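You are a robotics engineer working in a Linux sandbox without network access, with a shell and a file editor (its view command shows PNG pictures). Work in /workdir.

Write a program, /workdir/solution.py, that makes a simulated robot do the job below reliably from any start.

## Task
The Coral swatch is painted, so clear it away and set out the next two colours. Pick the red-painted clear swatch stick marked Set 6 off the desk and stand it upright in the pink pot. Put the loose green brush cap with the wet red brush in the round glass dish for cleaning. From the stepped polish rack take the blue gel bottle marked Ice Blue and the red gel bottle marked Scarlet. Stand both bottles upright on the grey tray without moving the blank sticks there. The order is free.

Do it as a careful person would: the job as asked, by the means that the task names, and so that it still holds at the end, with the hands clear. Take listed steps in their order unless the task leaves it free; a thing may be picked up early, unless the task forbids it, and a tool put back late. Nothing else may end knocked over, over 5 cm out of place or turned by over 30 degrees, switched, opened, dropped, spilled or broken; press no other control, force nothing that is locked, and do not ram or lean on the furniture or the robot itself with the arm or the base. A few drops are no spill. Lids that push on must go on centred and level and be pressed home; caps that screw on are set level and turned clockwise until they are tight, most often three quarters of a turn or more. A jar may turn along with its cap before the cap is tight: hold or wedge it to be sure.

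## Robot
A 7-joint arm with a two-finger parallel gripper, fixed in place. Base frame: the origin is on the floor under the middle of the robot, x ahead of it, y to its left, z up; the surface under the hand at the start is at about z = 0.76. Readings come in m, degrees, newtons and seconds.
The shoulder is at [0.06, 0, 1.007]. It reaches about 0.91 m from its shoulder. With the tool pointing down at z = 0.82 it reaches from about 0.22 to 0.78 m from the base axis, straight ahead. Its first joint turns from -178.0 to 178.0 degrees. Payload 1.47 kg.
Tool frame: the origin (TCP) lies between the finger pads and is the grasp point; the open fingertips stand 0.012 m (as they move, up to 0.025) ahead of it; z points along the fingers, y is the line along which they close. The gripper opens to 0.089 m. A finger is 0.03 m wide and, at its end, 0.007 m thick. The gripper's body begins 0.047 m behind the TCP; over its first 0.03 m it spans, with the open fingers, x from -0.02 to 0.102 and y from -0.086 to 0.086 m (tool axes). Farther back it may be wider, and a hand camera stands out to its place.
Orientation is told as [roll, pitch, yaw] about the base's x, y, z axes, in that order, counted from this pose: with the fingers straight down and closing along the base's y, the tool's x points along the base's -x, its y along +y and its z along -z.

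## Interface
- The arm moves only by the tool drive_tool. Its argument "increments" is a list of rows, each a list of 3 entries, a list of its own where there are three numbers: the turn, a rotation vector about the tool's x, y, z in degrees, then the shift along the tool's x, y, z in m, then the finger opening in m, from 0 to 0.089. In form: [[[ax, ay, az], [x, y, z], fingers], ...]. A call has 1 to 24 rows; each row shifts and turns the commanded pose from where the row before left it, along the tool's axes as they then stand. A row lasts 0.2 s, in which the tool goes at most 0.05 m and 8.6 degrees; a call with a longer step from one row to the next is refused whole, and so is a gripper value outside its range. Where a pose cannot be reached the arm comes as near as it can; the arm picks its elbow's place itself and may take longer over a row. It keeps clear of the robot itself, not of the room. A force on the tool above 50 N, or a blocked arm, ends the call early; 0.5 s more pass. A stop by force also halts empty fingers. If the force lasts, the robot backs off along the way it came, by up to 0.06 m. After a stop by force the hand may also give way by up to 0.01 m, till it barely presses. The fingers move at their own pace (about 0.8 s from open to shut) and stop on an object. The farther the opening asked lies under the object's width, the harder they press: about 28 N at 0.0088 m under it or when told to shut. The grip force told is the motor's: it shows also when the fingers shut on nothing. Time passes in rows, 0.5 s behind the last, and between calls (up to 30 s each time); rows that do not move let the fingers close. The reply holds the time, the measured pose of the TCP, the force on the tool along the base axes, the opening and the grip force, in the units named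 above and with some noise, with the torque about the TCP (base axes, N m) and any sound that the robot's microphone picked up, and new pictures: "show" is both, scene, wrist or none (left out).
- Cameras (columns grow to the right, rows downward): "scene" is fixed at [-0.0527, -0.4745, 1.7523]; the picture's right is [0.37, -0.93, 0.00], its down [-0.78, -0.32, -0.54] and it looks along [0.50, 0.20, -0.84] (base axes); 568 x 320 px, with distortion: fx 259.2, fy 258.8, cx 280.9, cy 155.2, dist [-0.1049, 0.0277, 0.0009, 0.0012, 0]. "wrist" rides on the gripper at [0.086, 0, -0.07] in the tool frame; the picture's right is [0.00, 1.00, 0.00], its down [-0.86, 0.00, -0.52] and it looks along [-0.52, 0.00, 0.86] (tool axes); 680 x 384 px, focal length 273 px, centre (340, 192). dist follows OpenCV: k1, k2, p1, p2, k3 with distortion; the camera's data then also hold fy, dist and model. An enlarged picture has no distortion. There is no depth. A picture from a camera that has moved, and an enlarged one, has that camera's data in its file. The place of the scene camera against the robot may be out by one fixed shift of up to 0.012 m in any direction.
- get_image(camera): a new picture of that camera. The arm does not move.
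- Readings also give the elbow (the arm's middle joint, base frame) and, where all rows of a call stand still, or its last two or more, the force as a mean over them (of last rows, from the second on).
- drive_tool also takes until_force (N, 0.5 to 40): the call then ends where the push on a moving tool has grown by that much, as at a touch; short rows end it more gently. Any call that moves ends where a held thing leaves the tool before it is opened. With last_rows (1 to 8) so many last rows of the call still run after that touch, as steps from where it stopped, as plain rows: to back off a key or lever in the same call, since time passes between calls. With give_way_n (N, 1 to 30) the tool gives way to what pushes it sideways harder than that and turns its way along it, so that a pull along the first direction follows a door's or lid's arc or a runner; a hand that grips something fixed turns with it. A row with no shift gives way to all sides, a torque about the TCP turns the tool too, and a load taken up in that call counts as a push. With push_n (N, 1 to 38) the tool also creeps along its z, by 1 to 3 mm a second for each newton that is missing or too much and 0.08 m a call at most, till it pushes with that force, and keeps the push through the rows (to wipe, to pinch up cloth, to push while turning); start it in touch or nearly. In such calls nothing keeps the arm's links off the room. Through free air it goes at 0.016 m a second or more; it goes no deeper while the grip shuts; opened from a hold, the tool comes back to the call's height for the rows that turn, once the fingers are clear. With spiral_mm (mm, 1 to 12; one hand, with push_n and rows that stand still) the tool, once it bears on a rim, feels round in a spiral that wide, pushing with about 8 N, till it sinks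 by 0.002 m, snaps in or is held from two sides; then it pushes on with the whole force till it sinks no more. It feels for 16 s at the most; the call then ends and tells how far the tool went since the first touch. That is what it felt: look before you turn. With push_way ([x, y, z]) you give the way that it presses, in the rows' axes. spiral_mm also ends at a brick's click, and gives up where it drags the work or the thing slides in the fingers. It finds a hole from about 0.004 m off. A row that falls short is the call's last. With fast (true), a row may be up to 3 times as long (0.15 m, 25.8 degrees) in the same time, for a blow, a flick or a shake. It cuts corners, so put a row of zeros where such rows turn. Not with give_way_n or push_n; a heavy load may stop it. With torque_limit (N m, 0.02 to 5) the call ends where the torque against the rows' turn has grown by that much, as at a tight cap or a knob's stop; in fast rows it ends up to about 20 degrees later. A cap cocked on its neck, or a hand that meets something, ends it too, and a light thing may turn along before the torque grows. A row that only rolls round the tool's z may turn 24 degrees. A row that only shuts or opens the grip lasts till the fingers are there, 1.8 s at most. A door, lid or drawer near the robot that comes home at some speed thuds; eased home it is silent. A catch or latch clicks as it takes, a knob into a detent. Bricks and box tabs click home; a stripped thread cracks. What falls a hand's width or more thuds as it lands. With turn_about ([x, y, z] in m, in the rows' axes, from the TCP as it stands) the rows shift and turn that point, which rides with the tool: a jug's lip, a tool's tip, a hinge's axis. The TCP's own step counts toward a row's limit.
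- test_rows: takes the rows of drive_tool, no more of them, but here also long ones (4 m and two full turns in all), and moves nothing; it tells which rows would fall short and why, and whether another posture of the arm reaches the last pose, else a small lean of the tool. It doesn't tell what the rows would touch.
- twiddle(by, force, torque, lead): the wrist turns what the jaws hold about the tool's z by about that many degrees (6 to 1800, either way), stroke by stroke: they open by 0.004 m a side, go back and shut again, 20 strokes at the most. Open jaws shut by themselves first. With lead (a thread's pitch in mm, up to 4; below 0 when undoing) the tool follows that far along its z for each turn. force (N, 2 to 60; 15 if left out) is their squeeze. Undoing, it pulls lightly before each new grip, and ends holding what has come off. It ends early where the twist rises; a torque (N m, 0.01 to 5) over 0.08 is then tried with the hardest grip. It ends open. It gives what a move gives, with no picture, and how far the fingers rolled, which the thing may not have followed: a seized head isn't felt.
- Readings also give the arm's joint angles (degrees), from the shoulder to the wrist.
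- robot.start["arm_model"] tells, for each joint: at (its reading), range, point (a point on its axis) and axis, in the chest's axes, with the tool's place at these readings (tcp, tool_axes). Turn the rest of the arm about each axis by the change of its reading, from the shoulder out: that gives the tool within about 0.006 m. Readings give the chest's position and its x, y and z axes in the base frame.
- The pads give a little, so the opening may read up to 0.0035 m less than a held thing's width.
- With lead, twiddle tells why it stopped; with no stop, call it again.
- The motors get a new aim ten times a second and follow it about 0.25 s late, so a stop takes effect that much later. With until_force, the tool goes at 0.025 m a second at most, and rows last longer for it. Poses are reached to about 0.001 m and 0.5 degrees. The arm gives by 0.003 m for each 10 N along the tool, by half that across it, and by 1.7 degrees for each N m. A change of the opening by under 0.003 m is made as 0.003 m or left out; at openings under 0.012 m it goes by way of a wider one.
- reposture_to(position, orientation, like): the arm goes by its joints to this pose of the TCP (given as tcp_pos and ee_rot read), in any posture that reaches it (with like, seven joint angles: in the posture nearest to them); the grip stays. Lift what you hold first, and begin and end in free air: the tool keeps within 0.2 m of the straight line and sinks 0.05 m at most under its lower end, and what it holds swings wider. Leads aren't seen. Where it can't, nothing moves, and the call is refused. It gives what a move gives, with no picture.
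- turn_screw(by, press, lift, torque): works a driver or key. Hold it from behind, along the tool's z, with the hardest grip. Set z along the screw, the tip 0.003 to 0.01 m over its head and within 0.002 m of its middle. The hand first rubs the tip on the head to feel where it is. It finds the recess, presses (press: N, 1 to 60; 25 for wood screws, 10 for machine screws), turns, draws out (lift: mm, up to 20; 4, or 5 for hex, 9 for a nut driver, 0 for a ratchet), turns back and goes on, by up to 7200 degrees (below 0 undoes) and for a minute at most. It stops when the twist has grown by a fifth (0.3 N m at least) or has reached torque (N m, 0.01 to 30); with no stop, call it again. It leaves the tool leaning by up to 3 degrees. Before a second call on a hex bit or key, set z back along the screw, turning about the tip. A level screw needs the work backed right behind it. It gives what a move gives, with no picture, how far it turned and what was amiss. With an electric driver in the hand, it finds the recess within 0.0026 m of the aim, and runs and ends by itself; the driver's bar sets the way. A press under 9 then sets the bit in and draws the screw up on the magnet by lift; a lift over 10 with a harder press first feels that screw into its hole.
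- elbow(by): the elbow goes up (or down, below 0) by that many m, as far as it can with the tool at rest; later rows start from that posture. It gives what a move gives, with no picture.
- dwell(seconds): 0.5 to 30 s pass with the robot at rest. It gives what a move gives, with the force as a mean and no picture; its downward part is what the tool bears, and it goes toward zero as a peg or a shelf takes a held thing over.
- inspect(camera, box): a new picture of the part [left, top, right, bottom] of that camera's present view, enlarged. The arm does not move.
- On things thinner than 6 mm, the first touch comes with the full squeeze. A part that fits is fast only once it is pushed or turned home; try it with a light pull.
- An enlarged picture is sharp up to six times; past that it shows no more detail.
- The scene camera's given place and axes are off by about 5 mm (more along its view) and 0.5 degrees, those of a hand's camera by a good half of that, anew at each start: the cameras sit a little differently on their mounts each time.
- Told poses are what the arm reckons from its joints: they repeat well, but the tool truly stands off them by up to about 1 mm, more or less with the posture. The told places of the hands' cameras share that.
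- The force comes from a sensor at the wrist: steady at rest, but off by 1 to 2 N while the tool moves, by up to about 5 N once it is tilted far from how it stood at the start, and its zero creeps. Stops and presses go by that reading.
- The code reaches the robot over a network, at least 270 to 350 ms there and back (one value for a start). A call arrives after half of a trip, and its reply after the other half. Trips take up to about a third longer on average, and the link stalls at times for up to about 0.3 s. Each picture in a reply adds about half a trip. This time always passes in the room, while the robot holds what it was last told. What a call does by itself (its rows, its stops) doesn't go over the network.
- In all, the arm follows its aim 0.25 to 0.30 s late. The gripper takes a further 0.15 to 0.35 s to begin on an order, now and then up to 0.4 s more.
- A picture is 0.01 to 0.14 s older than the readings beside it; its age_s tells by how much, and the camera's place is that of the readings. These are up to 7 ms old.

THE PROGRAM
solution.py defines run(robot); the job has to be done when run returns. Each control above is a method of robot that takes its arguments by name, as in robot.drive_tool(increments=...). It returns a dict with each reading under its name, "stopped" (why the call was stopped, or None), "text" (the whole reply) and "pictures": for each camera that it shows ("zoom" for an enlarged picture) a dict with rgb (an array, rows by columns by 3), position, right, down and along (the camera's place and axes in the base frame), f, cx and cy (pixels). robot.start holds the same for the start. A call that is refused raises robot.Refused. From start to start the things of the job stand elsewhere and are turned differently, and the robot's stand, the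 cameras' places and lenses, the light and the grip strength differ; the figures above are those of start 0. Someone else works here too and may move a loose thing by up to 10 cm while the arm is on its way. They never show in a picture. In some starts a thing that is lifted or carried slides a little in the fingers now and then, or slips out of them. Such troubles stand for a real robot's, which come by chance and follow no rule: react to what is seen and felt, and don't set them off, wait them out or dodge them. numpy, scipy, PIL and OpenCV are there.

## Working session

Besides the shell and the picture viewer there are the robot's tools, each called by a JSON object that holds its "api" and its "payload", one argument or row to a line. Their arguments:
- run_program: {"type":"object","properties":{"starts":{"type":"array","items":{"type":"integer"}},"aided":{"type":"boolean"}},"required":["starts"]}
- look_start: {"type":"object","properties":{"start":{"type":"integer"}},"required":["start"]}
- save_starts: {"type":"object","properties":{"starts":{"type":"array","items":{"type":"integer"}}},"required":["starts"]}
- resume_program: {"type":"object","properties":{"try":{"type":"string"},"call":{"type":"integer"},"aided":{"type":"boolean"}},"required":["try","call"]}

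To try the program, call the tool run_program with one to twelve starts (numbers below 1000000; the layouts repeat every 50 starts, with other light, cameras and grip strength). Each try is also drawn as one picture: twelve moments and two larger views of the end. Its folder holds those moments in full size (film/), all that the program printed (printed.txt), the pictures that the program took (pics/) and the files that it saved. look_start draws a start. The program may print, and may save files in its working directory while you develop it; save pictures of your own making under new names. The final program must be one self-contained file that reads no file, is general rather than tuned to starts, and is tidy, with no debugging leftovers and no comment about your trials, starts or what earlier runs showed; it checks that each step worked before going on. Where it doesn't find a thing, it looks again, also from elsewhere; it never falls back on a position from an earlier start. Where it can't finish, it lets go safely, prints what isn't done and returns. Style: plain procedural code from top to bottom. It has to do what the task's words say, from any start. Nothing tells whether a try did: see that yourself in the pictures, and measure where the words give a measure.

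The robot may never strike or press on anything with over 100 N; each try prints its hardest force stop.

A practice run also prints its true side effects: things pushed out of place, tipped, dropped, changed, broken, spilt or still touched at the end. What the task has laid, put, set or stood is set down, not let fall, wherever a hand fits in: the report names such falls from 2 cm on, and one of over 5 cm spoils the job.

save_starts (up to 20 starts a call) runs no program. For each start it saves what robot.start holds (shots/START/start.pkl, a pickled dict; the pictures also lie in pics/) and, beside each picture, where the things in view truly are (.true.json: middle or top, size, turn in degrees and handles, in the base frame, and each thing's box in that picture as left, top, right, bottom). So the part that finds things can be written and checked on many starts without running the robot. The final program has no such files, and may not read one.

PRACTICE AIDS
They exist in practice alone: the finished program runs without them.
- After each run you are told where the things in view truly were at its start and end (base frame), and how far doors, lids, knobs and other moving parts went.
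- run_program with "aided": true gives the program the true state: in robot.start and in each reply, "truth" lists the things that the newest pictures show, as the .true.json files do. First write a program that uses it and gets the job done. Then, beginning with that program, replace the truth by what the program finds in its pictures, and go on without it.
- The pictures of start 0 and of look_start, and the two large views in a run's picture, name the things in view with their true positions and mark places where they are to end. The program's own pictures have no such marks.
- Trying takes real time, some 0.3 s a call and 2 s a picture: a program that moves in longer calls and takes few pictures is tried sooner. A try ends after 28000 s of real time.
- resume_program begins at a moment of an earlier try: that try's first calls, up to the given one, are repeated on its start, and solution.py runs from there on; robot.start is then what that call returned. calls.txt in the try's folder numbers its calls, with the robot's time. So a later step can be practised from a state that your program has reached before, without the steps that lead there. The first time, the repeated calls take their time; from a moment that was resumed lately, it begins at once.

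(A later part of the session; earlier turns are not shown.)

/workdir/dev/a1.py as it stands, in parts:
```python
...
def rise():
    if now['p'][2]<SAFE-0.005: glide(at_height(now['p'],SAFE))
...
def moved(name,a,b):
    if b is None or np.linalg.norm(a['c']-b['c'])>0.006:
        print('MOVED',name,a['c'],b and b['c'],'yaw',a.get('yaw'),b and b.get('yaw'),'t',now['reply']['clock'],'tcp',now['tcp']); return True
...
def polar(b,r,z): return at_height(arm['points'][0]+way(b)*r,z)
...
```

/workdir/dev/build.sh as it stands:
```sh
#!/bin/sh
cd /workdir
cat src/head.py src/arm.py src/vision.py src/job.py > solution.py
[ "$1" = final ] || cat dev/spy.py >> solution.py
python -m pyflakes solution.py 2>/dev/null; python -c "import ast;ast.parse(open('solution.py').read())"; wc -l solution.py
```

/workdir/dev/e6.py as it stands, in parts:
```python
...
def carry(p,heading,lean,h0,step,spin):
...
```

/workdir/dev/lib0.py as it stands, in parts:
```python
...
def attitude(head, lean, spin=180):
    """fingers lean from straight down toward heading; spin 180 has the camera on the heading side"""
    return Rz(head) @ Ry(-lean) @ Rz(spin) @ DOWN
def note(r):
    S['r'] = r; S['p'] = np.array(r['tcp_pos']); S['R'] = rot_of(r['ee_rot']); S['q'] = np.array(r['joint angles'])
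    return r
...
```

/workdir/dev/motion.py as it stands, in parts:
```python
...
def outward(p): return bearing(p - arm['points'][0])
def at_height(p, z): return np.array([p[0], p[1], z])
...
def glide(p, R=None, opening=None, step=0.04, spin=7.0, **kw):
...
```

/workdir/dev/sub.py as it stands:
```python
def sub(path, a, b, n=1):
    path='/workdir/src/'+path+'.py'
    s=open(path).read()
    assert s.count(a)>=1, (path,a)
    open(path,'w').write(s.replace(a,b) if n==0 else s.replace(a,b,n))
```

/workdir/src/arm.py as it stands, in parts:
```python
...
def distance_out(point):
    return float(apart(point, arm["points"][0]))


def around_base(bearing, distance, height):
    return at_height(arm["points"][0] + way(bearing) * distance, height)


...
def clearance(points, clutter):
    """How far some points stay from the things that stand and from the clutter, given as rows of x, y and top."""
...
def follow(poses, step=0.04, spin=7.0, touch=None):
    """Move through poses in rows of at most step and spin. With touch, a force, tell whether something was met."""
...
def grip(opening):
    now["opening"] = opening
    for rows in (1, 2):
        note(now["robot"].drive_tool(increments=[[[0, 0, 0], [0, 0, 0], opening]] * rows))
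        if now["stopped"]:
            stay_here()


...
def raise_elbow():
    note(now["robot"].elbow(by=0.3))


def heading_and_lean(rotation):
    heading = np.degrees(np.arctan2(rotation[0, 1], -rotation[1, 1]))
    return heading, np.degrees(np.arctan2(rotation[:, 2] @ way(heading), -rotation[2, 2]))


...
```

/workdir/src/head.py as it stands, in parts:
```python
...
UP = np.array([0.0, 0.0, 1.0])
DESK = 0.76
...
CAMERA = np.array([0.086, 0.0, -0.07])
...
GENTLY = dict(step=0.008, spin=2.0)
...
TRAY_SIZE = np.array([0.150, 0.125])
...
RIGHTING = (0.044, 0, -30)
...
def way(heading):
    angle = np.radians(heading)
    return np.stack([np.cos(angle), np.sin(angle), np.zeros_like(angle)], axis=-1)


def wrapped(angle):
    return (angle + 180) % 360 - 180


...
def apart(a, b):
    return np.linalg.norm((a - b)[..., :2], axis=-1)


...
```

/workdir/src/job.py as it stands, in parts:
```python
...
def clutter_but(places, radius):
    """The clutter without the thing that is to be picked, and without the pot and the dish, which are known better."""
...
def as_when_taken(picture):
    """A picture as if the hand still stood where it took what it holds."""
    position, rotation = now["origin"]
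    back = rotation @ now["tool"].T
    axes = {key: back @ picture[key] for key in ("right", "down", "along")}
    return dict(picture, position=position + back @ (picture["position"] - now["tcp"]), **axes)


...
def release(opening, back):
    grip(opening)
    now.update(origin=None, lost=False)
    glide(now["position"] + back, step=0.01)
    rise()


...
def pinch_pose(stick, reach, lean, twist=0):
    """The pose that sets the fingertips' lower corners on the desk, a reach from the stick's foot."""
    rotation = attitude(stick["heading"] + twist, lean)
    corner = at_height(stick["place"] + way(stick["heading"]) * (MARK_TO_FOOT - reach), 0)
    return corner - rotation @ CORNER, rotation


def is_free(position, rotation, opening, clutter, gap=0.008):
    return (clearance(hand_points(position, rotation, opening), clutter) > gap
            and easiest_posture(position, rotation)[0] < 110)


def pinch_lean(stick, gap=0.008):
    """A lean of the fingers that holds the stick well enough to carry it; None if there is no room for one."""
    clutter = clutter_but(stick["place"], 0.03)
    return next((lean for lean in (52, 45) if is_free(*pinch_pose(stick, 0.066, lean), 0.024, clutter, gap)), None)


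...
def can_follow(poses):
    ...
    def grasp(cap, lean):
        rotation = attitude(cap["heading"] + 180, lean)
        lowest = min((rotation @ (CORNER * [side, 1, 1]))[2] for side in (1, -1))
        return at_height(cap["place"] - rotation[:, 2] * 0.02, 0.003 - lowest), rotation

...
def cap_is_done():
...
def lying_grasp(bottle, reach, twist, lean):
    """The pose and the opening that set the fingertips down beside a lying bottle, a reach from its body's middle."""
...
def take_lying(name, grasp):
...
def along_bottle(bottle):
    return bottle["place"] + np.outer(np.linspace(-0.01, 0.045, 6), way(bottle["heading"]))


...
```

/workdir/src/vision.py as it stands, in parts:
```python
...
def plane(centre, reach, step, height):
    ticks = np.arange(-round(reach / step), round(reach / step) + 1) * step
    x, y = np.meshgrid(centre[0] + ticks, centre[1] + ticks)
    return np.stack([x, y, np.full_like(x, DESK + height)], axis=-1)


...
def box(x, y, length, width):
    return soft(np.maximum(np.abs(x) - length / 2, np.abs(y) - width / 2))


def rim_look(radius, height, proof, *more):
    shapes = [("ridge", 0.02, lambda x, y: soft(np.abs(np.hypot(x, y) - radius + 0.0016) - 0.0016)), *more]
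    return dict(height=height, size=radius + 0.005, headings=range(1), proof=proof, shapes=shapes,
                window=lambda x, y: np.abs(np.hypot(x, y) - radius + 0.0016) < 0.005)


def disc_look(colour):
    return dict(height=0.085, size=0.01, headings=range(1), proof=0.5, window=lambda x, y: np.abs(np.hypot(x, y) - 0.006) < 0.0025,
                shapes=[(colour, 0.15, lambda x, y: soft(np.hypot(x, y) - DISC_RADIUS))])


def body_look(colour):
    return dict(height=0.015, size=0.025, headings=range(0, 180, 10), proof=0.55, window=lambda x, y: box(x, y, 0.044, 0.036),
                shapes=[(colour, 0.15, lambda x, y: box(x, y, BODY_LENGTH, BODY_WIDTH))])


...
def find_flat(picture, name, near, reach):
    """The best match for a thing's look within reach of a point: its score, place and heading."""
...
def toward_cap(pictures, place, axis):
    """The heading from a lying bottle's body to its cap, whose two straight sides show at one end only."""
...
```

```bash
cd /workdir; sed -n 331,640p src/job.py; cat dev/spy.py
```

```text
        raise Setback("the pot does not stay in place")
    follow([(position + away * 0.005 + UP * 0.004, rotation), (position + UP * 0.004, rotation)], step=0.006)
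    glide(position - UP * 0.005, step=0.001, touch=0.8)
    release(0.015, -rotation[:, 2] * 0.06)


def stick_in_pot():
    """How the stick stands in the pot; None if it is not seen there."""
    pot = seen["pot"]["place"]
    for twist, lean in ((0, 0), (90, 5), (-90, 5)):
        look_at(pot, lean, twist, 0.22)
        pot = (recognise("pot", pot, 0.12) or locate("pot"))["place"]
        found = find_stick_in_pot(enlarge(pot, 0.045), pot)
        if found["score"] > 0.55:
            return found
    return None


def straighten_stick(stick):
    """Take a stick that leans in the pot by its nail, just over the rim, and set its foot close to the wall."""
    toward, foot = way(stick["heading"]), stick["foot"]
    nail = foot + stick["up"] * (POT_HEIGHT + 0.008 - FLOOR) / stick["up"][2]
    righting = turn(np.cross(toward, UP) * np.radians(stick["lean"] - 5))
    for lean, twist in itertools.product((0, 15, -15, 30, -30), (180, 0)):
        rotation = attitude(stick["heading"] + twist, lean)
        position = at_height(nail - rotation @ (CORNER * [np.sign(lean) / 2, 1, 1]),
                             POT_HEIGHT + 0.002 - (rotation @ (CORNER * [np.sign(lean), 1, 1]))[2])
        goal = at_height(seen["pot"]["place"], FLOOR + 0.004) + toward * 0.0165 + righting @ (position - foot)
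        if can_follow([(position, rotation), (goal, righting @ rotation)]):
            break
    else:
        raise Setback("it leans where the hand cannot take it")
    swing_over(position, rotation, 0.024)
    glide(position + UP * 0.025, rotation)
    if glide(position, step=0.003, touch=2):
        raise Setback("the fingers met something")
    grip(STICK_WIDTH - 0.002)
    follow([(position + UP * 0.006, rotation), (goal, righting @ rotation)], **GENTLY)
    glide(goal - UP * 0.009, step=0.001, touch=0.8)
    release(0.018, UP * 0.04)


def put_stick_in_pot():
    locate("pot")
    leaning = "stick" in now["handled"] and stick_in_pot()
    if leaning:
        return straighten_stick(leaning)
    if "dish" not in seen:
        with contextlib.suppress(Missing):
            locate("dish")
    for _ in range(3):
        lean = pinch_lean(find_stick())
        if lean:
            break
        slide_stick(seen["stick"])
    else:
        raise Setback("there is no room to take it")
    glide(pinch(0.066, lean) + UP * 0.036, step=0.004)
    foot = foot_in_hand(take_picture())
    now["handled"].add("stick")
    stand_in_pot(foot, 90 - lean)


def stick_is_done():
    found = stick_in_pot()
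    return bool(found) and found["lean"] < 28


# ---------------------------------------------------------------- the brush cap

def dish_approach(heading, lean):
    """How awkward it is to come to the dish along a heading."""
    dish = seen["dish"]["place"]
    position, rotation = at_height(dish - way(heading) * 0.055, 0.1), attitude(heading, 38 + lean)
    cramped = clearance(hand_points(position - UP * 0.02, rotation, 0.022), now["clutter"][:0]) < 0.01
    return easiest_posture(position, rotation)[0] + 0.3 * abs(heading - outward(dish)) + 100 * cramped


def put_cap_in_dish():
    if "cap" in now["handled"] and cap_is_done():
        return
    locate("dish")
    cap = locate("cap")

    def grasp(cap, lean):
        rotation = attitude(cap["heading"] + 180, lean)
        lowest = min((rotation @ (CORNER * [side, 1, 1]))[2] for side in (1, -1))
        return at_height(cap["place"] - rotation[:, 2] * 0.02, 0.003 - lowest), rotation

    clutter = clutter_but(cap["place"], 0.022)
    lean = next((lean for lean in (0, -15, 15) if is_free(*grasp(cap, lean), 0.03, clutter, 0.003)), 0)
    position, rotation = grasp(cap, lean)
    swing_over(position, rotation, 0.03)
    glide(position + UP * 0.045, rotation)
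    confirm("cap", 0.008)
    if glide(position, step=0.004, touch=3):
        raise Setback("the fingers met something")
    take_hold("cap", 0.005)
    brush = rotation.T @ (cap["place"] + way(cap["heading"]) * 0.0435 - position)

    dish = seen["dish"]["place"]
    heading = min((outward(dish) + twist for twist in range(-90, 91, 30)), key=partial(dish_approach, lean=lean))
    carry(dish - way(heading) * 0.06, attitude(heading, 18), 0.14, (0.42, 0.62), True, step=0.03, spin=6)
    check_hold()
    dish = confirm("dish", 0.13)["place"]
    rotation = attitude(heading, 38 + lean)
    position = at_height(dish, FLOOR + 0.005) - way(heading) * 0.017 - rotation @ brush
    follow([(position + UP * 0.07, rotation), (position + UP * 0.035, rotation)], step=0.02)
    check_hold()
    glide(position - UP * 0.009, step=0.002, touch=1)
    seen["cap"]["place"] = at_height(dish, CAP_RADIUS)
    release(0.022, -rotation[:, 2] * 0.05)


def cap_is_done():
    dish = locate("dish")["place"]
    grid = plane(dish, 0.045, 0.001, 0.02)
    for channel, level, least, farthest in (("green", 0.05, 120, 0.03), ("red", 0.15, 15, 0.026)):
        points = grid[(top_view(now["close-up"], channel, grid) > level) & (apart(grid, dish) < 0.042)]
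        if len(points) < least or apart(np.median(points, axis=0), dish) > farthest:
            return False
    return True


# ---------------------------------------------------------------- the bottles

def choose_spot(name):
    """A free spot on the tray just seen: a far one for the first bottle, so that it is not in the way of the second."""
    tray = seen["tray"]
    points, room = free_spots(now["close-up"], tray)
    if room.max() < 0.014:
        raise Setback("there is no room on the tray")
    far = (points - tray["place"]) @ way(outward(tray["place"]))
    return points[np.argmax(np.minimum(room, 0.018) + (0.02 if name == BOTTLES[0] else -0.02) * far)]


def take_standing(name):
    """Take a bottle by its cap from the front. Gives the fingers' lean and the cap's top in the tool frame."""
    heading, top = outward(seen[name]["place"]), seen[name]["place"]
    for lean in (55, 40, 25, 10):
        rotation = attitude(heading, lean)
        hover = top - rotation[:, 2] * 0.047 + UP * 0.015
        if easiest_posture(hover - way(heading) * 0.04, rotation)[0] < 110:
            break
    swing_over(hover - way(heading) * 0.04, rotation, 0.026)
    glide(hover, rotation)
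    top = confirm(name, 0.015)["place"]

    # Where a neighbour is in the way, only the thin ends of the fingers go beside the cap.
    for short, opening in ((0.012, 0.026), (0.017, 0.022), (0.021, 0.019)):
        position = top - UP * 0.01 - rotation[:, 2] * short
        glide(position - rotation[:, 2] * 0.025 + UP * 0.015, step=0.01)
        if opening != now["opening"]:
            grip(opening)
        if not glide(position, step=0.005, touch=4):
            break
    else:
        raise Setback("the fingers met something")
    top = confirm(name, 0.006)["place"]
    take_hold(name, 0.0)
    return lean, (top - position) @ rotation * [1, 0, 1]


def lying_grasp(bottle, reach, twist, lean):
    """The pose and the opening that set the fingertips down beside a lying bottle, a reach from its body's middle."""
    rotation = attitude(bottle["heading"] + twist, lean)
    lowest = bottle["place"] + way(bottle["heading"]) * reach - UP * BODY_DEPTH / 2
    if twist % 180:
        return lowest - rotation @ WIDE_CORNER, rotation, BOTTLE_HEIGHT + 0.013
    return lowest - rotation @ (CORNER * [np.sign(lean), 1, 1]), rotation, BODY_WIDTH + 0.013


def take_lying(name, grasp):
    position, rotation, opening = lying_grasp(seen[name], *grasp)
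    swing_over(position, rotation, opening)
    glide(position + UP * 0.04, rotation)
    if not glide(position - UP * 0.02, step=0.003, touch=2) or now["position"][2] > position[2] + 0.011:
        now["blocked"].append((name, grasp))
        raise Setback("the fingers did not get down beside it")
    glide(now["position"] + UP * (0.004 if grasp[1] % 180 else 0.001))
    take_hold(name, 0.0)


def along_bottle(bottle):
    return bottle["place"] + np.outer(np.linspace(-0.01, 0.045, 6), way(bottle["heading"]))


def lay_in_the_open(name, clutter):
    """Move a lying bottle to a free part of the desk, where the hand has room to stand it up."""
    bottle = seen[name]

    def drawback(grasp):
        position, rotation, opening = lying_grasp(bottle, *grasp)
        cramped = clearance(hand_points(position, rotation, opening), clutter) < 0.004
        return easiest_posture(position, rotation)[0] + 100 * cramped + 150 * now["blocked"].count((name, grasp))

    grasp = min(((0.017 if twist % 180 else 0, twist, lean) for lean in (0, 20, 35, 50) for twist in (0, 180, 90, -90)),
                key=drawback)
    for shift, distance, twist in itertools.product((0, -12, 12, -24, 24, -36, 36), (0.5, 0.44, 0.38), (0, 90, -90)):
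        bearing = outward(bottle["place"]) + shift
        laid = dict(bottle, place=around_base(bearing, distance, BODY_DEPTH / 2), heading=bearing + twist)
        position, rotation, opening = lying_grasp(laid, *grasp)
        if (laid["place"][0] > 0.28 and abs(wrapped(twist + grasp[1])) <= 90 and clearance(along_bottle(laid), clutter) > 0.025
                and is_free(position, rotation, opening, clutter) and is_free(*lying_grasp(laid, *RIGHTING), clutter, 0.012)):
            break
    else:
        raise Setback("there is no room to stand it up")
    take_lying(name, grasp)
    carry(position, rotation, max(0.13, now["position"][2] - DESK + 0.07), (0.44, 0.56), True, step=0.03, spin=6)
    glide(position + UP * 0.025, step=0.02)
    set_down(0.035, 1.5)
    seen[name] = laid
    release(opening, UP * 0.03)


def take_fallen(name):
    """Take a lying bottle by its cap so that a quarter turn of the hand stands it up; gives what take_standing does."""
    bottle = triangulate(name)
    clutter = clutter_but(along_bottle(bottle), 0.02)
    if not is_free(*lying_grasp(bottle, *RIGHTING), clutter, 0.003) or (name, RIGHTING) in now["blocked"]:
        lay_in_the_open(name, clutter)
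        locate(name)
        bottle = triangulate(name)
    take_lying(name, RIGHTING)
    position, rotation, _ = lying_grasp(bottle, *RIGHTING)
    top = bottle["place"] + way(bottle["heading"]) * (BOTTLE_HEIGHT - BODY_LENGTH / 2)
    return RIGHTING[2] + 90, (top - position) @ rotation


def put_bottle_on_tray(name):
    tray = locate("tray")["place"]
    spot = choose_spot(name)
    bottle = locate(name)
    if stands_on_tray(name):
        return
    fallen = bottle["look"] != name
    on_rack = not fallen and apart(bottle["place"], now["homes"].setdefault(name, bottle["place"].copy())) < 0.04
    lean, top = take_fallen(name) if fallen else take_standing(name)
    position, rotation = now["origin"]
    if on_rack:
        # Just clear of the rack's lip, or of the row in front, and straight out of the rack.
        clear = position + UP * (0.03 if position[2] - DESK < 0.085 else 0.055)
        back = -way(outward(position))
        follow([(clear, rotation), (clear + back * 0.05, rotation), (at_height(clear + back * 0.12, 0.15), rotation)], step=0.02)
    else:
        glide(position + UP * 0.07, step=0.02)
    check_hold()

    rotation = attitude(outward(spot), lean)
    height = max(0.165, now["position"][2] - DESK)
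    carry(spot - way(outward(spot)) * 0.12, rotation, height, (0.56, 0.56), fallen, step=0.035, spin=6)
    if recognise("tray", tray, 0.12) and apart(seen["tray"]["place"], tray) > 0.008:
        spot = choose_spot(name)
    position = spot + UP * BOTTLE_HEIGHT - rotation @ top
    follow([(at_height(position, height), rotation), (position + UP * 0.035, rotation)], step=0.02)
    check_hold()
    held = recognise(name, now["position"] + rotation @ top, 0.03)
    if held and apart(held["place"], spot) > 0.002:
        glide(now["position"] + (spot - held["place"]) * [1, 1, 0])
    if not set_down(0.05, 1.5):
        raise Setback("the bottle did not meet the tray")
    seen[name].update(look=name, place=spot + UP * BOTTLE_HEIGHT)
    release(0.026, UP * 0.03 - rotation[:, 2] * 0.03)


def stands_on_tray(name):
    offset, heading = seen[name]["place"] - seen["tray"]["place"], seen["tray"]["heading"]
    return bool(seen[name]["look"] == name and abs(offset[2] - BOTTLE_HEIGHT) < 0.015
                and box(offset @ way(heading), offset @ way(heading + 90), *(TRAY_SIZE - 0.02)))


def bottle_is_done(name):
    if not recognise(name, locate("tray")["place"] + UP * BOTTLE_HEIGHT, 0.1):
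        locate(name)
    return stands_on_tray(name)


# ---------------------------------------------------------------- the job

def attempt(name, action, is_done, placed):
    """Work at one step until it is seen to be done. If the thing has been placed already, look first."""
    for _ in range(8):
        try:
            if not placed:
                action()
            placed = True
            if is_done():
                return True
            placed = False
        except (Setback, now["robot"].Refused) as setback:
            print(f"Setback with the {NAMES[name]}: {setback}.")
            recover(name)
            if isinstance(setback, Missing):
                break
    return False


def run(robot):
    begin(robot)
    steps = {"stick": (put_stick_in_pot, stick_is_done), "cap": (put_cap_in_dish, cap_is_done)}
    steps.update({name: (partial(put_bottle_on_tray, name), partial(bottle_is_done, name)) for name in BOTTLES})
    done = {name: attempt(name, *steps[name], False) for name in steps}

    # What was done earlier has to hold still, and what failed gets another go.
    for name in steps:
        done[name] = attempt(name, *steps[name], done[name])
    with contextlib.suppress(Setback):
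        rise()
    for name in steps:
        print(f"{'Done' if done[name] else 'NOT DONE'}: {NAMES[name]} {GOALS[name]}.")


# ======== dev logging ========
import pickle, time as _time, traceback
np.set_printoptions(precision=4, suppress=True, linewidth=200)
LOGF=open('log.txt','w'); PICS=[]; STACK=[]; CALLS=[0]; DROPS=[]; GONE=[0]
def log(*a): print('%5.0f c%d'%(now.get('clock',0),CALLS[0]),' '*len(STACK),*a,file=LOGF,flush=True)
def brief(v):
    if isinstance(v,dict): return 'pic' if 'light' in v else '{'+' '.join('%s=%s'%(k,brief(x)) for k,x in v.items())+'}'
    if isinstance(v,np.ndarray): return 'R%s'%np.round(heading_and_lean(v)) if v.shape==(3,3) else str(v.round(4)) if v.size<9 else 'arr'
    if isinstance(v,(list,tuple)): return '('+','.join(brief(x) for x in v[-3:])+')'
    if isinstance(v,(float,np.floating)): return '%.4g'%v
    return 'fn' if callable(v) else str(v)
class Spy:
    def __init__(s,r): s.r=r; s.start=r.start; s.Refused=r.Refused
    def __getattr__(s,n):
        def call(**kw):
            CALLS[0]+=1
            if DROPS and n=='drive_tool' and now['origin'] is not None and STACK and STACK[0]==DROPS[0][0] and now['opening']<0.012:
                rows=kw['increments']
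                for i,row in enumerate(rows):
                    GONE[0]+=np.linalg.norm(row[1])
                    if GONE[0]>DROPS[0][1]:
                        log('INJECT',DROPS.pop(0)); GONE[0]=0
                        rows=rows[:i+1]+[[a,b,now['width']+0.006] for a,b,_ in (rows[i+1:]+[[[0,0,0],[0,0,0],0]]*3)[:3]]
                        s.r.drive_tool(increments=rows); r=s.r.drive_tool(increments=[[[0,0,0],[0,0,0],now['opening']]])
                        return dict(r,stopped='the held thing left the tool')
            try: r=getattr(s.r,n)(**kw)
            except s.Refused as e: log('REFUSED',n,e); raise
            if 'clock' in r: now['clock']=r['clock']
            if 'tcp_pos' in r: log('.',n[:5],len(kw.get('increments',[])),np.array(r['tcp_pos']),'q',np.round(r['joint angles']),'F',r['contact_force'],'w',r['width'],r['finger_force'],(r['stopped'] or '')[:60],r.get('sound') or '')
            for k,pic in (r.get('pictures') or {}).items():
                name='p%03d_%s%s'%(len(PICS),'_'.join(STACK[-3:]).replace('recognise','rec'),'_z' if k=='zoom' else ''); PICS.append(name)
                cv2.imwrite(name+'.png',pic['rgb'][:,:,::-1]); now['truth']=r.get('truth')
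                pickle.dump(dict(pic={k:v for k,v in pic.items() if k!='rgb'},truth=r.get('truth'),tcp=now['tcp'],tool=now['tool'],width=now['width'],lens=dict(lens)),open(name+'.pkl','wb')); log('PIC',name)
                if now['origin'] is not None and r.get('truth') and k!='zoom':
                    t=min(r['truth'],key=lambda t:np.linalg.norm(np.array(t.get('centre',t.get('top')))-now['tcp']))
                    log('INHAND',t['name'],np.round((np.array(t.get('centre',t.get('top')))-now['tcp'])@now['tool']*1000),'tilt',t.get('tilt'),'w',now['width'])
            return r
        return call
TRUE=dict(stick='swatch stick',pot='brush pot',dish='glass dish',cap='brush cap',tray='swatch tray',blue='gel polish bottle',red='gel polish bottle')
def near_truth(name,p):
    l=[t for t in now.get('truth') or [] if t['name']==TRUE.get(name.split()[-1])]
    if l:
        t=min(l,key=lambda t:np.linalg.norm(np.array(t.get('centre',t.get('top')))-p)); return 'TRUE %s yaw %s tilt %s'%(t.get('centre',t.get('top')),t.get('yaw'),t.get('tilt'))
    return ''
def traced(n,push):
    f=globals()[n]
    def g(*a,**k):
        if push: log('>',n,*[brief(x) for x in a]); STACK.append(a[0].replace(' ','') if n=='attempt' else n)
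        t=_time.process_time()
        try: r=f(*a,**k)
        except Setback as e:
            if push: STACK.pop(); log('!',n,e)
            raise
        if push: STACK.pop()
        extra=near_truth(a[0],r['place']) if n=='recognise' and r else near_truth('stick',r['foot']) if n=='find_stick_in_pot' else ''
        if n=='find_flat' and STACK[-1]=='locate' and r['score']<0.75*LOOKS[a[1]]['proof']: return r
        if r is not None or n=='recognise': log('<',n,*([] if push else [brief(x) for x in a]),'=',brief(r),extra,'cpu %.1f'%(_time.process_time()-t))
        return r
    globals()[n]=g
for n in 'attempt survey locate recognise confirm recover pinch slide_stick stand_in_pot foot_in_hand stick_in_pot set_down release carry choose_spot cap_is_done bottle_is_done straighten_stick find_stick triangulate take_standing take_fallen take_lying lay_in_the_open'.split():
    if n in globals(): traced(n,True)
for n in 'find_flat fit_disc find_stick_in_pot'.split(): traced(n,False)
_run=run
def run(robot):
    try: _run(Spy(robot))
    except Exception: traceback.print_exc(file=LOGF); LOGF.flush(); raise
    finally: log('END',lens); print('t',now.get('clock'),'pics',len(PICS),'cpu',round(_time.process_time()))
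```

```bash
cd /workdir; cat dev/sub.py; awk 'length>120 {print FILENAME":"FNR": "length}' src/*.py; cat dev/sm.py; cat dev/lg.sh; ls runs | tail -5
```

```text
def sub(path, a, b, n=1):
    path='/workdir/src/'+path+'.py'
    s=open(path).read()
    assert s.count(a)>=1, (path,a)
    open(path,'w').write(s.replace(a,b) if n==0 else s.replace(a,b,n))
src/arm.py:150: 121
src/arm.py:243: 125
src/job.py:138: 121
src/job.py:240: 124
src/job.py:273: 128
src/job.py:284: 125
src/job.py:285: 122
src/job.py:286: 140
src/job.py:289: 121
src/job.py:533: 127
src/job.py:534: 126
src/job.py:574: 129
src/vision.py:126: 131
src/vision.py:131: 126
src/vision.py:138: 127
src/vision.py:142: 136
src/vision.py:145: 133
import re,sys,glob
for f in sorted(sum((glob.glob(f'/workdir/runs/{g}/log.txt') for g in sys.argv[1:]),[])):
    sc={}; ev=[]; name=None; sq=[]; inp=False
    for l in open(f):
        m=re.search(r'> recognise (\w+)',l)
        if m: name=m[1]
        m=re.search(r'< recognise = (?:None|\{(?:look=[\w ]+ )?score=([\d.]+))',l)
        if m: sc.setdefault(name,[]).append(float(m[1] or 0))
        m=re.search(r'< stick_in_pot = \{(?:look=[\w ]+ )?score=([\d.]+).*lean=([\d.]+)',l)
        if m: ev.append('lean%.0f(%.2f)'%(float(m[2]),float(m[1])))
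        m=re.search(r'> (slide_stick|straighten_stick|stand_up\w*|recover \w+|survey|lay_in_the_open|take_fallen|pinch [\d. ]+)',l)
        if m and l.split()[1]!="c0": ev.append(m[1].strip().replace(' ','_')+'@'+l.split()[1])
        m=re.search(r'(REFUSED \w+|left the tool|fell short|Traceback)',l)
        if m and ' ! ' not in l: ev.append(m[1].replace(' ','_')+'@'+l.split()[1])
        m=re.search(r'< foot_in_hand = \[([^\]]*)',l)
        if m: ev.append('foot'+','.join('%.0f'%(float(v)*1000) for v in m[1].split()))
        m=re.search(r'< (\w+_is_done) = False',l)
        if m: ev.append(m[1]+'=F@'+l.split()[1])
    print(f.split('/')[-2],' '.join('%s%.2f%s'%(k[:2],min([x for x in v if x] or [0]),'!'*v.count(0)) for k,v in sc.items()),'|',' '.join(ev))
    t=open(f).read()
    print('     inhand',[re.sub(r'\s+',' ',m) for m in re.findall(r'INHAND (?:brush cap|gel polish bottle) \[([^\]]*)\] tilt (\d+)',t) and [a+' t'+b for a,b in re.findall(r'INHAND (?:brush cap|gel polish bottle) \[([^\]]*)\] tilt (\d+)',t)]],'down',re.findall(r'(0\.8\d*) *\] q[^\n]*\n[^\n]*< set_down',t))
#!/bin/sh
# compact view of a log: lg.sh RUN [extra grep -v pattern]
grep -v -E "^ *[0-9]+ c[0-9]+ +(\. |PIC|< find_flat|> recognise|< locate|< confirm|> confirm|> locate|> release|> carry${2:+|$2})" /workdir/runs/$1/log.txt | sed 's/  */ /g; s/ cpu [0-9.]*$//; s/look=[a-z ]*score=//; s/score=//; s/place=//; s/heading=/h/' | cut -c1-170
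052_start51
052_start66
052_start67
052_start68
053_start69
```

```bash
cd /workdir; cp -r src dev/src_before_tidy; cat > /tmp/t1.py <<'EOF'
import sys; sys.path.insert(0,'/workdir/dev')
from sub import sub
# ---- head
sub('head','''# The hand, in the tool frame.
DOWN = np.diag([-1.0, 1.0, -1.0])
OPEN = 0.089
TIP = 0.0255
CORNER = np.array([-0.0155, 0.0, TIP])
WIDE_CORNER = np.array([-0.0155, 0.0, 0.0165])
CAMERA''','''# The hand, in the tool frame.
DOWN = np.diag([-1.0, 1.0, -1.0])
OPEN = 0.089
TIP = 0.0255
CORNER = np.array([-0.0155, 0.0, TIP])  # the fingertips' corner away from the camera
WIDE_CORNER = np.array([-0.0155, 0.0, 0.0165])  # the same with the fingers wide apart
CAMERA''')
sub('head','''TRAVEL = 0.22
GENTLY''','''
# The height at which the empty hand travels, and the pace for a light grip.
TRAVEL = 0.22
GENTLY''')
sub('head','''FLOOR = 0.004
''','''FLOOR = 0.004  # of the pot, the dish and the tray
''')
sub('head','''RIGHTING = (0.044, 0, -30)
STICK_LENGTH, STICK_WIDTH, MARK_TO_FOOT = 0.1, 0.01, 0.0303
MARK =''','''RIGHTING = (0.044, 0, -30)  # reach, twist and lean of the grasp that stands a lying bottle up
STICK_LENGTH, STICK_WIDTH, MARK_TO_FOOT = 0.1, 0.01, 0.0303

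# The marking "Set 6" on the stick, one character to a square millimetre, with the stick's foot to the right.
MARK =''')
sub('head','''arm = {}
now = {}
lens = {"shift": np.zeros(3), "gain": np.ones(3, np.float32)}
seen = {}''','''arm = {}  # the arm's model
now = {}  # the newest readings and pictures, the commanded pose and the state of the work
lens = {"shift": np.zeros(3), "gain": np.ones(3, np.float32)}  # corrections for the hand's camera
seen = {}  # where each thing was last seen''')
sub('head','''def way(heading):
''','''def way(heading):
    """The level unit vector of a heading."""
''')
sub('head','''def apart(a, b):
''','''def apart(a, b):
    """The distance between points as seen from above."""
''')
# ---- arm
sub('arm','''def outward(point):
''','''def outward(point):
    """The heading from the shoulder to a point."""
''')
sub('arm','''        count = int(np.ceil(max(0.5, np.linalg.norm(goal - position) / step, np.degrees(np.linalg.norm(vector)) / spin)))
        shift = (goal - position) / count
        length += np.linalg.norm(goal - position)
''','''        distance, angle = np.linalg.norm(goal - position), np.degrees(np.linalg.norm(vector))
        count = int(np.ceil(max(0.5, distance / step, angle / spin)))
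        shift = (goal - position) / count
        length += distance
''')
sub('arm','''    (heading, lean), (last_heading, last_lean) = heading_and_lean(now["rotation"]), heading_and_lean(rotation)
    start = now["position"]
    first = np.array([outward(start), np.clip(distance_out(start), *span), heading - outward(start), lean])
    last = np.array([outward(position), np.clip(distance_out(position), *span), last_heading - outward(position), last_lean])
    if upright:
        first[3] = last[3] = 0
    follow([(at_height(start, max(height, start[2] - DESK)), now["rotation"]),
            (around_base(*first[:2], height), attitude(heading, first[3]))], **pace)
''','''    def polar(point, axes):
        heading, lean = heading_and_lean(axes)
        return np.array([outward(point), np.clip(distance_out(point), *span), heading - outward(point),
                         0 if upright else lean])

    start = now["position"]
    first, last = polar(start, now["rotation"]), polar(position, rotation)
    follow([(at_height(start, max(height, start[2] - DESK)), now["rotation"]),
            (around_base(*first[:2], height), attitude(first[0] + first[2], first[3]))], **pace)
''')
sub('arm','''def raise_elbow():
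    note(now["robot"].elbow(by=0.3))


''','')
sub('arm','''            raise_elbow()
''','''            note(now["robot"].elbow(by=0.3))
''')
sub('arm','''def grip(opening):
''','''def grip(opening):
    """Set the fingers' opening and let them settle."""
''')
# ---- vision
sub('vision','''    return dict(height=0.085, size=0.01, headings=range(1), proof=0.5, window=lambda x, y: np.abs(np.hypot(x, y) - 0.006) < 0.0025,
                shapes''','''    return dict(height=0.085, size=0.01, headings=range(1), proof=0.5,
                window=lambda x, y: np.abs(np.hypot(x, y) - 0.006) < 0.0025,
                shapes''')
sub('vision','''proof=0.55, window=lambda x, y: box(x, y, 0.044, 0.036),
''','''proof=0.55,
                window=lambda x, y: box(x, y, 0.044, 0.036),
''')
sub('vision','''proof=0.8, window=lambda x, y: box(x, y, 0.044, 0.022),
                  shapes=[("ink", 0.03, mark_shape)]),''','''proof=0.8,
                  window=lambda x, y: box(x, y, 0.044, 0.022), shapes=[("ink", 0.03, mark_shape)]),''')
sub('vision','''proof=0.6, window=lambda x, y: box(x - 0.012, y, 0.074, 0.03),
''','''proof=0.6,
                window=lambda x, y: box(x - 0.012, y, 0.074, 0.03),
''')
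sub('vision','''proof=0.62, window=lambda x, y: box(x, y, *(TRAY_SIZE + 0.03)),
''','''proof=0.62,
                 window=lambda x, y: box(x, y, *(TRAY_SIZE + 0.03)),
''')
sub('vision','''def plane(centre, reach, step, height):
''','''def plane(centre, reach, step, height):
    """A level square grid of points."""
''')
sub('vision','''def rim_look(radius, height, proof, *more):
''','''def rim_look(radius, height, proof, *more):
    """The light ring of a round vessel's rim."""
''')
sub('vision','''def disc_look(colour):
''','''def disc_look(colour):
    """The colour disc on a standing bottle's cap."""
''')
sub('vision','''def body_look(colour):
''','''def body_look(colour):
    """The coloured body of a lying bottle."""
''')
# ---- job
sub('job','''    axis = max((find_flat(picture, look, place, 0.006) for picture in pictures), key=lambda fit: fit["score"])["heading"]
    seen[name].update(place=place, heading=toward_cap(pictures, place, axis))''','''    best = max((find_flat(picture, look, place, 0.006) for picture in pictures), key=lambda fit: fit["score"])
    seen[name].update(place=place, heading=toward_cap(pictures, place, best["heading"]))''')
sub('job','''    if glide(position + UP * 0.006, rotation, step=0.004, touch=4) or not glide(position - UP * 0.008, step=0.002, touch=2):
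''','''    early = glide(position + UP * 0.006, rotation, step=0.004, touch=4)
    if early or not glide(position - UP * 0.008, step=0.002, touch=2):
''')
sub('job','''    found, left_behind = (find_flat(view, "stick", seen["stick"]["place"], 0.012) for view in (as_when_taken(picture), picture))
''','''    found = find_flat(as_when_taken(picture), "stick", seen["stick"]["place"], 0.012)
    left_behind = find_flat(picture, "stick", seen["stick"]["place"], 0.012)
''')
sub('job','''    middle = stick["place"] - way(stick["heading"]) * (STICK_LENGTH / 2 - MARK_TO_FOOT)
    clutter = clutter_but(stick["place"], 0.03)
    moves = itertools.product((0, 0.04, 0.08, 0.12), (0, 0.05, -0.05, 0.1, -0.1), range(-180, 181, 20), (0.045, 0.03, 0.065))
    for x, y, angle, reach in sorted(moves, key=lambda m: np.hypot(m[0], m[1]) + abs(m[2]) / 900 + 3 * abs(m[3] - 0.045)):
        path = [dict(place=middle + np.array([x, y, 0]) * share + way(stick["heading"] + angle * share) * (STICK_LENGTH / 2 - MARK_TO_FOOT),
                     heading=stick["heading"] + angle * share) for share in np.linspace(0, 1, 7)]
        swept = np.concatenate([s["place"] + np.outer(np.linspace(-0.07, 0.03, 11), way(s["heading"])) for s in path])
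        if clearance(swept[11:], clutter) < min(0.012, clearance(swept[:11], clutter)) or not pinch_lean(path[-1], 0.02):
            continue
        for lean, twist in ((25, 0), (25, 180), (15, 0), (15, 180)):
            poses = [pinch_pose(s, reach, lean, twist) for s in path]
''','''    def moved(shift, angle):
        heading = stick["heading"] + angle
        swing = (way(heading) - way(stick["heading"])) * (STICK_LENGTH / 2 - MARK_TO_FOOT)
        return dict(place=stick["place"] + shift + swing, heading=heading)

    def effort(move):
        x, y, angle, reach = move
        return np.hypot(x, y) + abs(angle) / 900 + 3 * abs(reach - 0.045)

    def room(stop):
        return clearance(stop["place"] + np.outer(np.linspace(-0.07, 0.03, 11), way(stop["heading"])), clutter)

    clutter = clutter_but(stick["place"], 0.03)
    moves = itertools.product((0, 0.04, 0.08, 0.12), (0, 0.05, -0.05, 0.1, -0.1), range(-180, 181, 20),
                              (0.045, 0.03, 0.065))
    for x, y, angle, reach in sorted(moves, key=effort):
        path = [moved(np.array([x, y, 0]) * share, angle * share) for share in np.linspace(0, 1, 7)]
        if min(map(room, path[1:])) < min(0.012, room(stick)) or not pinch_lean(path[-1], 0.02):
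            continue
        for lean, twist in ((25, 0), (25, 180), (15, 0), (15, 180)):
            poses = [pinch_pose(stop, reach, lean, twist) for stop in path]
''')
sub('job','''        if (laid["place"][0] > 0.28 and abs(wrapped(twist + grasp[1])) <= 90 and clearance(along_bottle(laid), clutter) > 0.025
                and is_free(position, rotation, opening, clutter) and is_free(*lying_grasp(laid, *RIGHTING), clutter, 0.012)):
''','''        if (laid["place"][0] > 0.28 and abs(wrapped(twist + grasp[1])) <= 90
                and clearance(along_bottle(laid), clutter) > 0.025 and is_free(position, rotation, opening, clutter)
                and is_free(*lying_grasp(laid, *RIGHTING), clutter, 0.012)):
''')
sub('job','''        follow([(clear, rotation), (clear + back * 0.05, rotation), (at_height(clear + back * 0.12, 0.15), rotation)], step=0.02)
''','''        way_out = clear, clear + back * 0.05, at_height(clear + back * 0.12, 0.15)
        follow([(point, rotation) for point in way_out], step=0.02)
''')
sub('job','''    carry(spot - way(outward(spot)) * 0.12, rotation''','''    carry(spot - way(outward(spot)) * 0.14, rotation''')
sub('job','''def is_free(position, rotation, opening, clutter, gap=0.008):
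''','''def is_free(position, rotation, opening, clutter, gap=0.008):
    """Whether the hand fits at a pose and the arm reaches it with ease."""
''')
sub('job','''def can_follow(poses):
''','''def can_follow(poses):
    """Whether the arm goes through some poses with ease."""
''')
sub('job','''def release(opening, back):
''','''def release(opening, back):
    """Let go, back off by a shift and rise."""
''')
sub('job','''def cap_is_done():
''','''def cap_is_done():
    """Whether both the green cap and its red brush show within the dish."""
''')
sub('job','''def take_lying(name, grasp):
''','''def take_lying(name, grasp):
    """Feel the way down beside a lying bottle and take it."""
''')
EOF
python /tmp/t1.py && dev/build.sh && awk 'length>120 {print FILENAME":"FNR": "length}' src/*.py; grep -n "raise_elbow" dev/spy.py dev/x*.py
```

```text
1391 solution.py
```

{"api": "run_program", "payload": {
  "starts": [103],
  "aided": true
}}

```text
start 103: the program ran to its end; ended at 436 s after 256 calls; force stops 0; side effects: none; picture: runs/054_start103/film.png
truly, at the start (base frame, m): swatch stick middle [0.367, -0.164, 0.762], turned 101.0 degrees; brush pot middle [0.246, -0.028, 0.798], turned -140.0 degrees; gel polish bottle middle [0.84, 0.179, 0.785], turned -121.0 degrees; swatch tray top [0.58, -0.595, 0.763], turned -90.0 degrees; gel polish bottle middle [0.908, 0.138, 0.817], turned -106.0 degrees; brush cap middle [0.566, -0.336, 0.768], turned 16.0 degrees; glass dish middle [0.406, -0.464, 0.775], turned -162.0 degrees; marker pen middle [0.501, -0.061, 0.766], turned 17.0 degrees; emery board middle [0.5, 0.18, 0.762], turned -82.0 degrees; marker cap middle [0.517, -0.112, 0.766], turned 17.0 degrees; gel polish box lid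 middle [0.614, -0.058, 0.779], turned to -0.0 degrees (shut 0.0, open 150.0)
truly, at the end (base frame, m): brush pot middle [0.246, -0.028, 0.798], turned -140.0 degrees; gel polish bottle middle [0.528, -0.636, 0.783], turned 173.0 degrees; swatch tray top [0.58, -0.595, 0.763], turned -90.0 degrees; gel polish bottle middle [0.526, -0.554, 0.783], turned -165.0 degrees; brush cap middle [0.409, -0.467, 0.783], turned 39.0 degrees; glass dish middle [0.406, -0.464, 0.775], turned -162.0 degrees; brush cap middle [0.526, -0.554, 0.797], turned -165.0 degrees; brush cap middle [0.528, -0.636, 0.797], turned 173.0 degrees; swatch stick middle [0.555, -0.597, 0.765], turned 86.0 degrees; swatch stick middle [0.582, -0.595, 0.765], turned 91.0 degrees; swatch tray middle [0.58, -0.595, 0.764], turned -90.0 degrees; swatch stick middle [0.609, -0.597, 0.765], turned 88.0 degrees; swatch stick middle [0.636, -0.595, 0.765], turned 93.0 degrees; brush cap middle [0.646, -0.421, 0.794], turned -89.0 degrees; brush cap middle [0.673, -0.42, 0.794], turned 3.0 degrees; gel polish bottle middle [0.535, -0.411, 0.78], turned -101.0 degrees
truly, parts that move: gel polish box lid turns from 0 (shut) to 150 (open) degrees: -0 at the start, -0 to -0 on the way, -0 at the end; nail tip case lid turns from 0 (shut) to 115 (open) degrees: -0 at the start, -0 to -0 on the way, -0 at the end; ten second key slides from 0 (shut) to 2 (open) mm: -0 at the start, -0 to -0 on the way, -0 at the end; thirty second key slides from 0 (shut) to 2 (open) mm: -0 at the start, -0 to -0 on the way, -0 at the end; sixty second key slides from 0 (shut) to 2 (open) mm: -0 at the start, -0 to -0 on the way, -0 at the end; low heat key slides from 0 (shut) to 2 (open) mm: -0 at the start, -0 to -0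 on the way, -0 at the end; cleanser pump slides from 0 (shut) to 12 (open) mm: -0 at the start, -0 to -0 on the way, -0 at the end
Done: swatch stick upright in the pink pot.
Done: brush cap in the glass dish.
Done: Ice Blue bottle on the tray.
Done: Scarlet bottle on the tray.
t 435.8 pics 79 cpu 59
```

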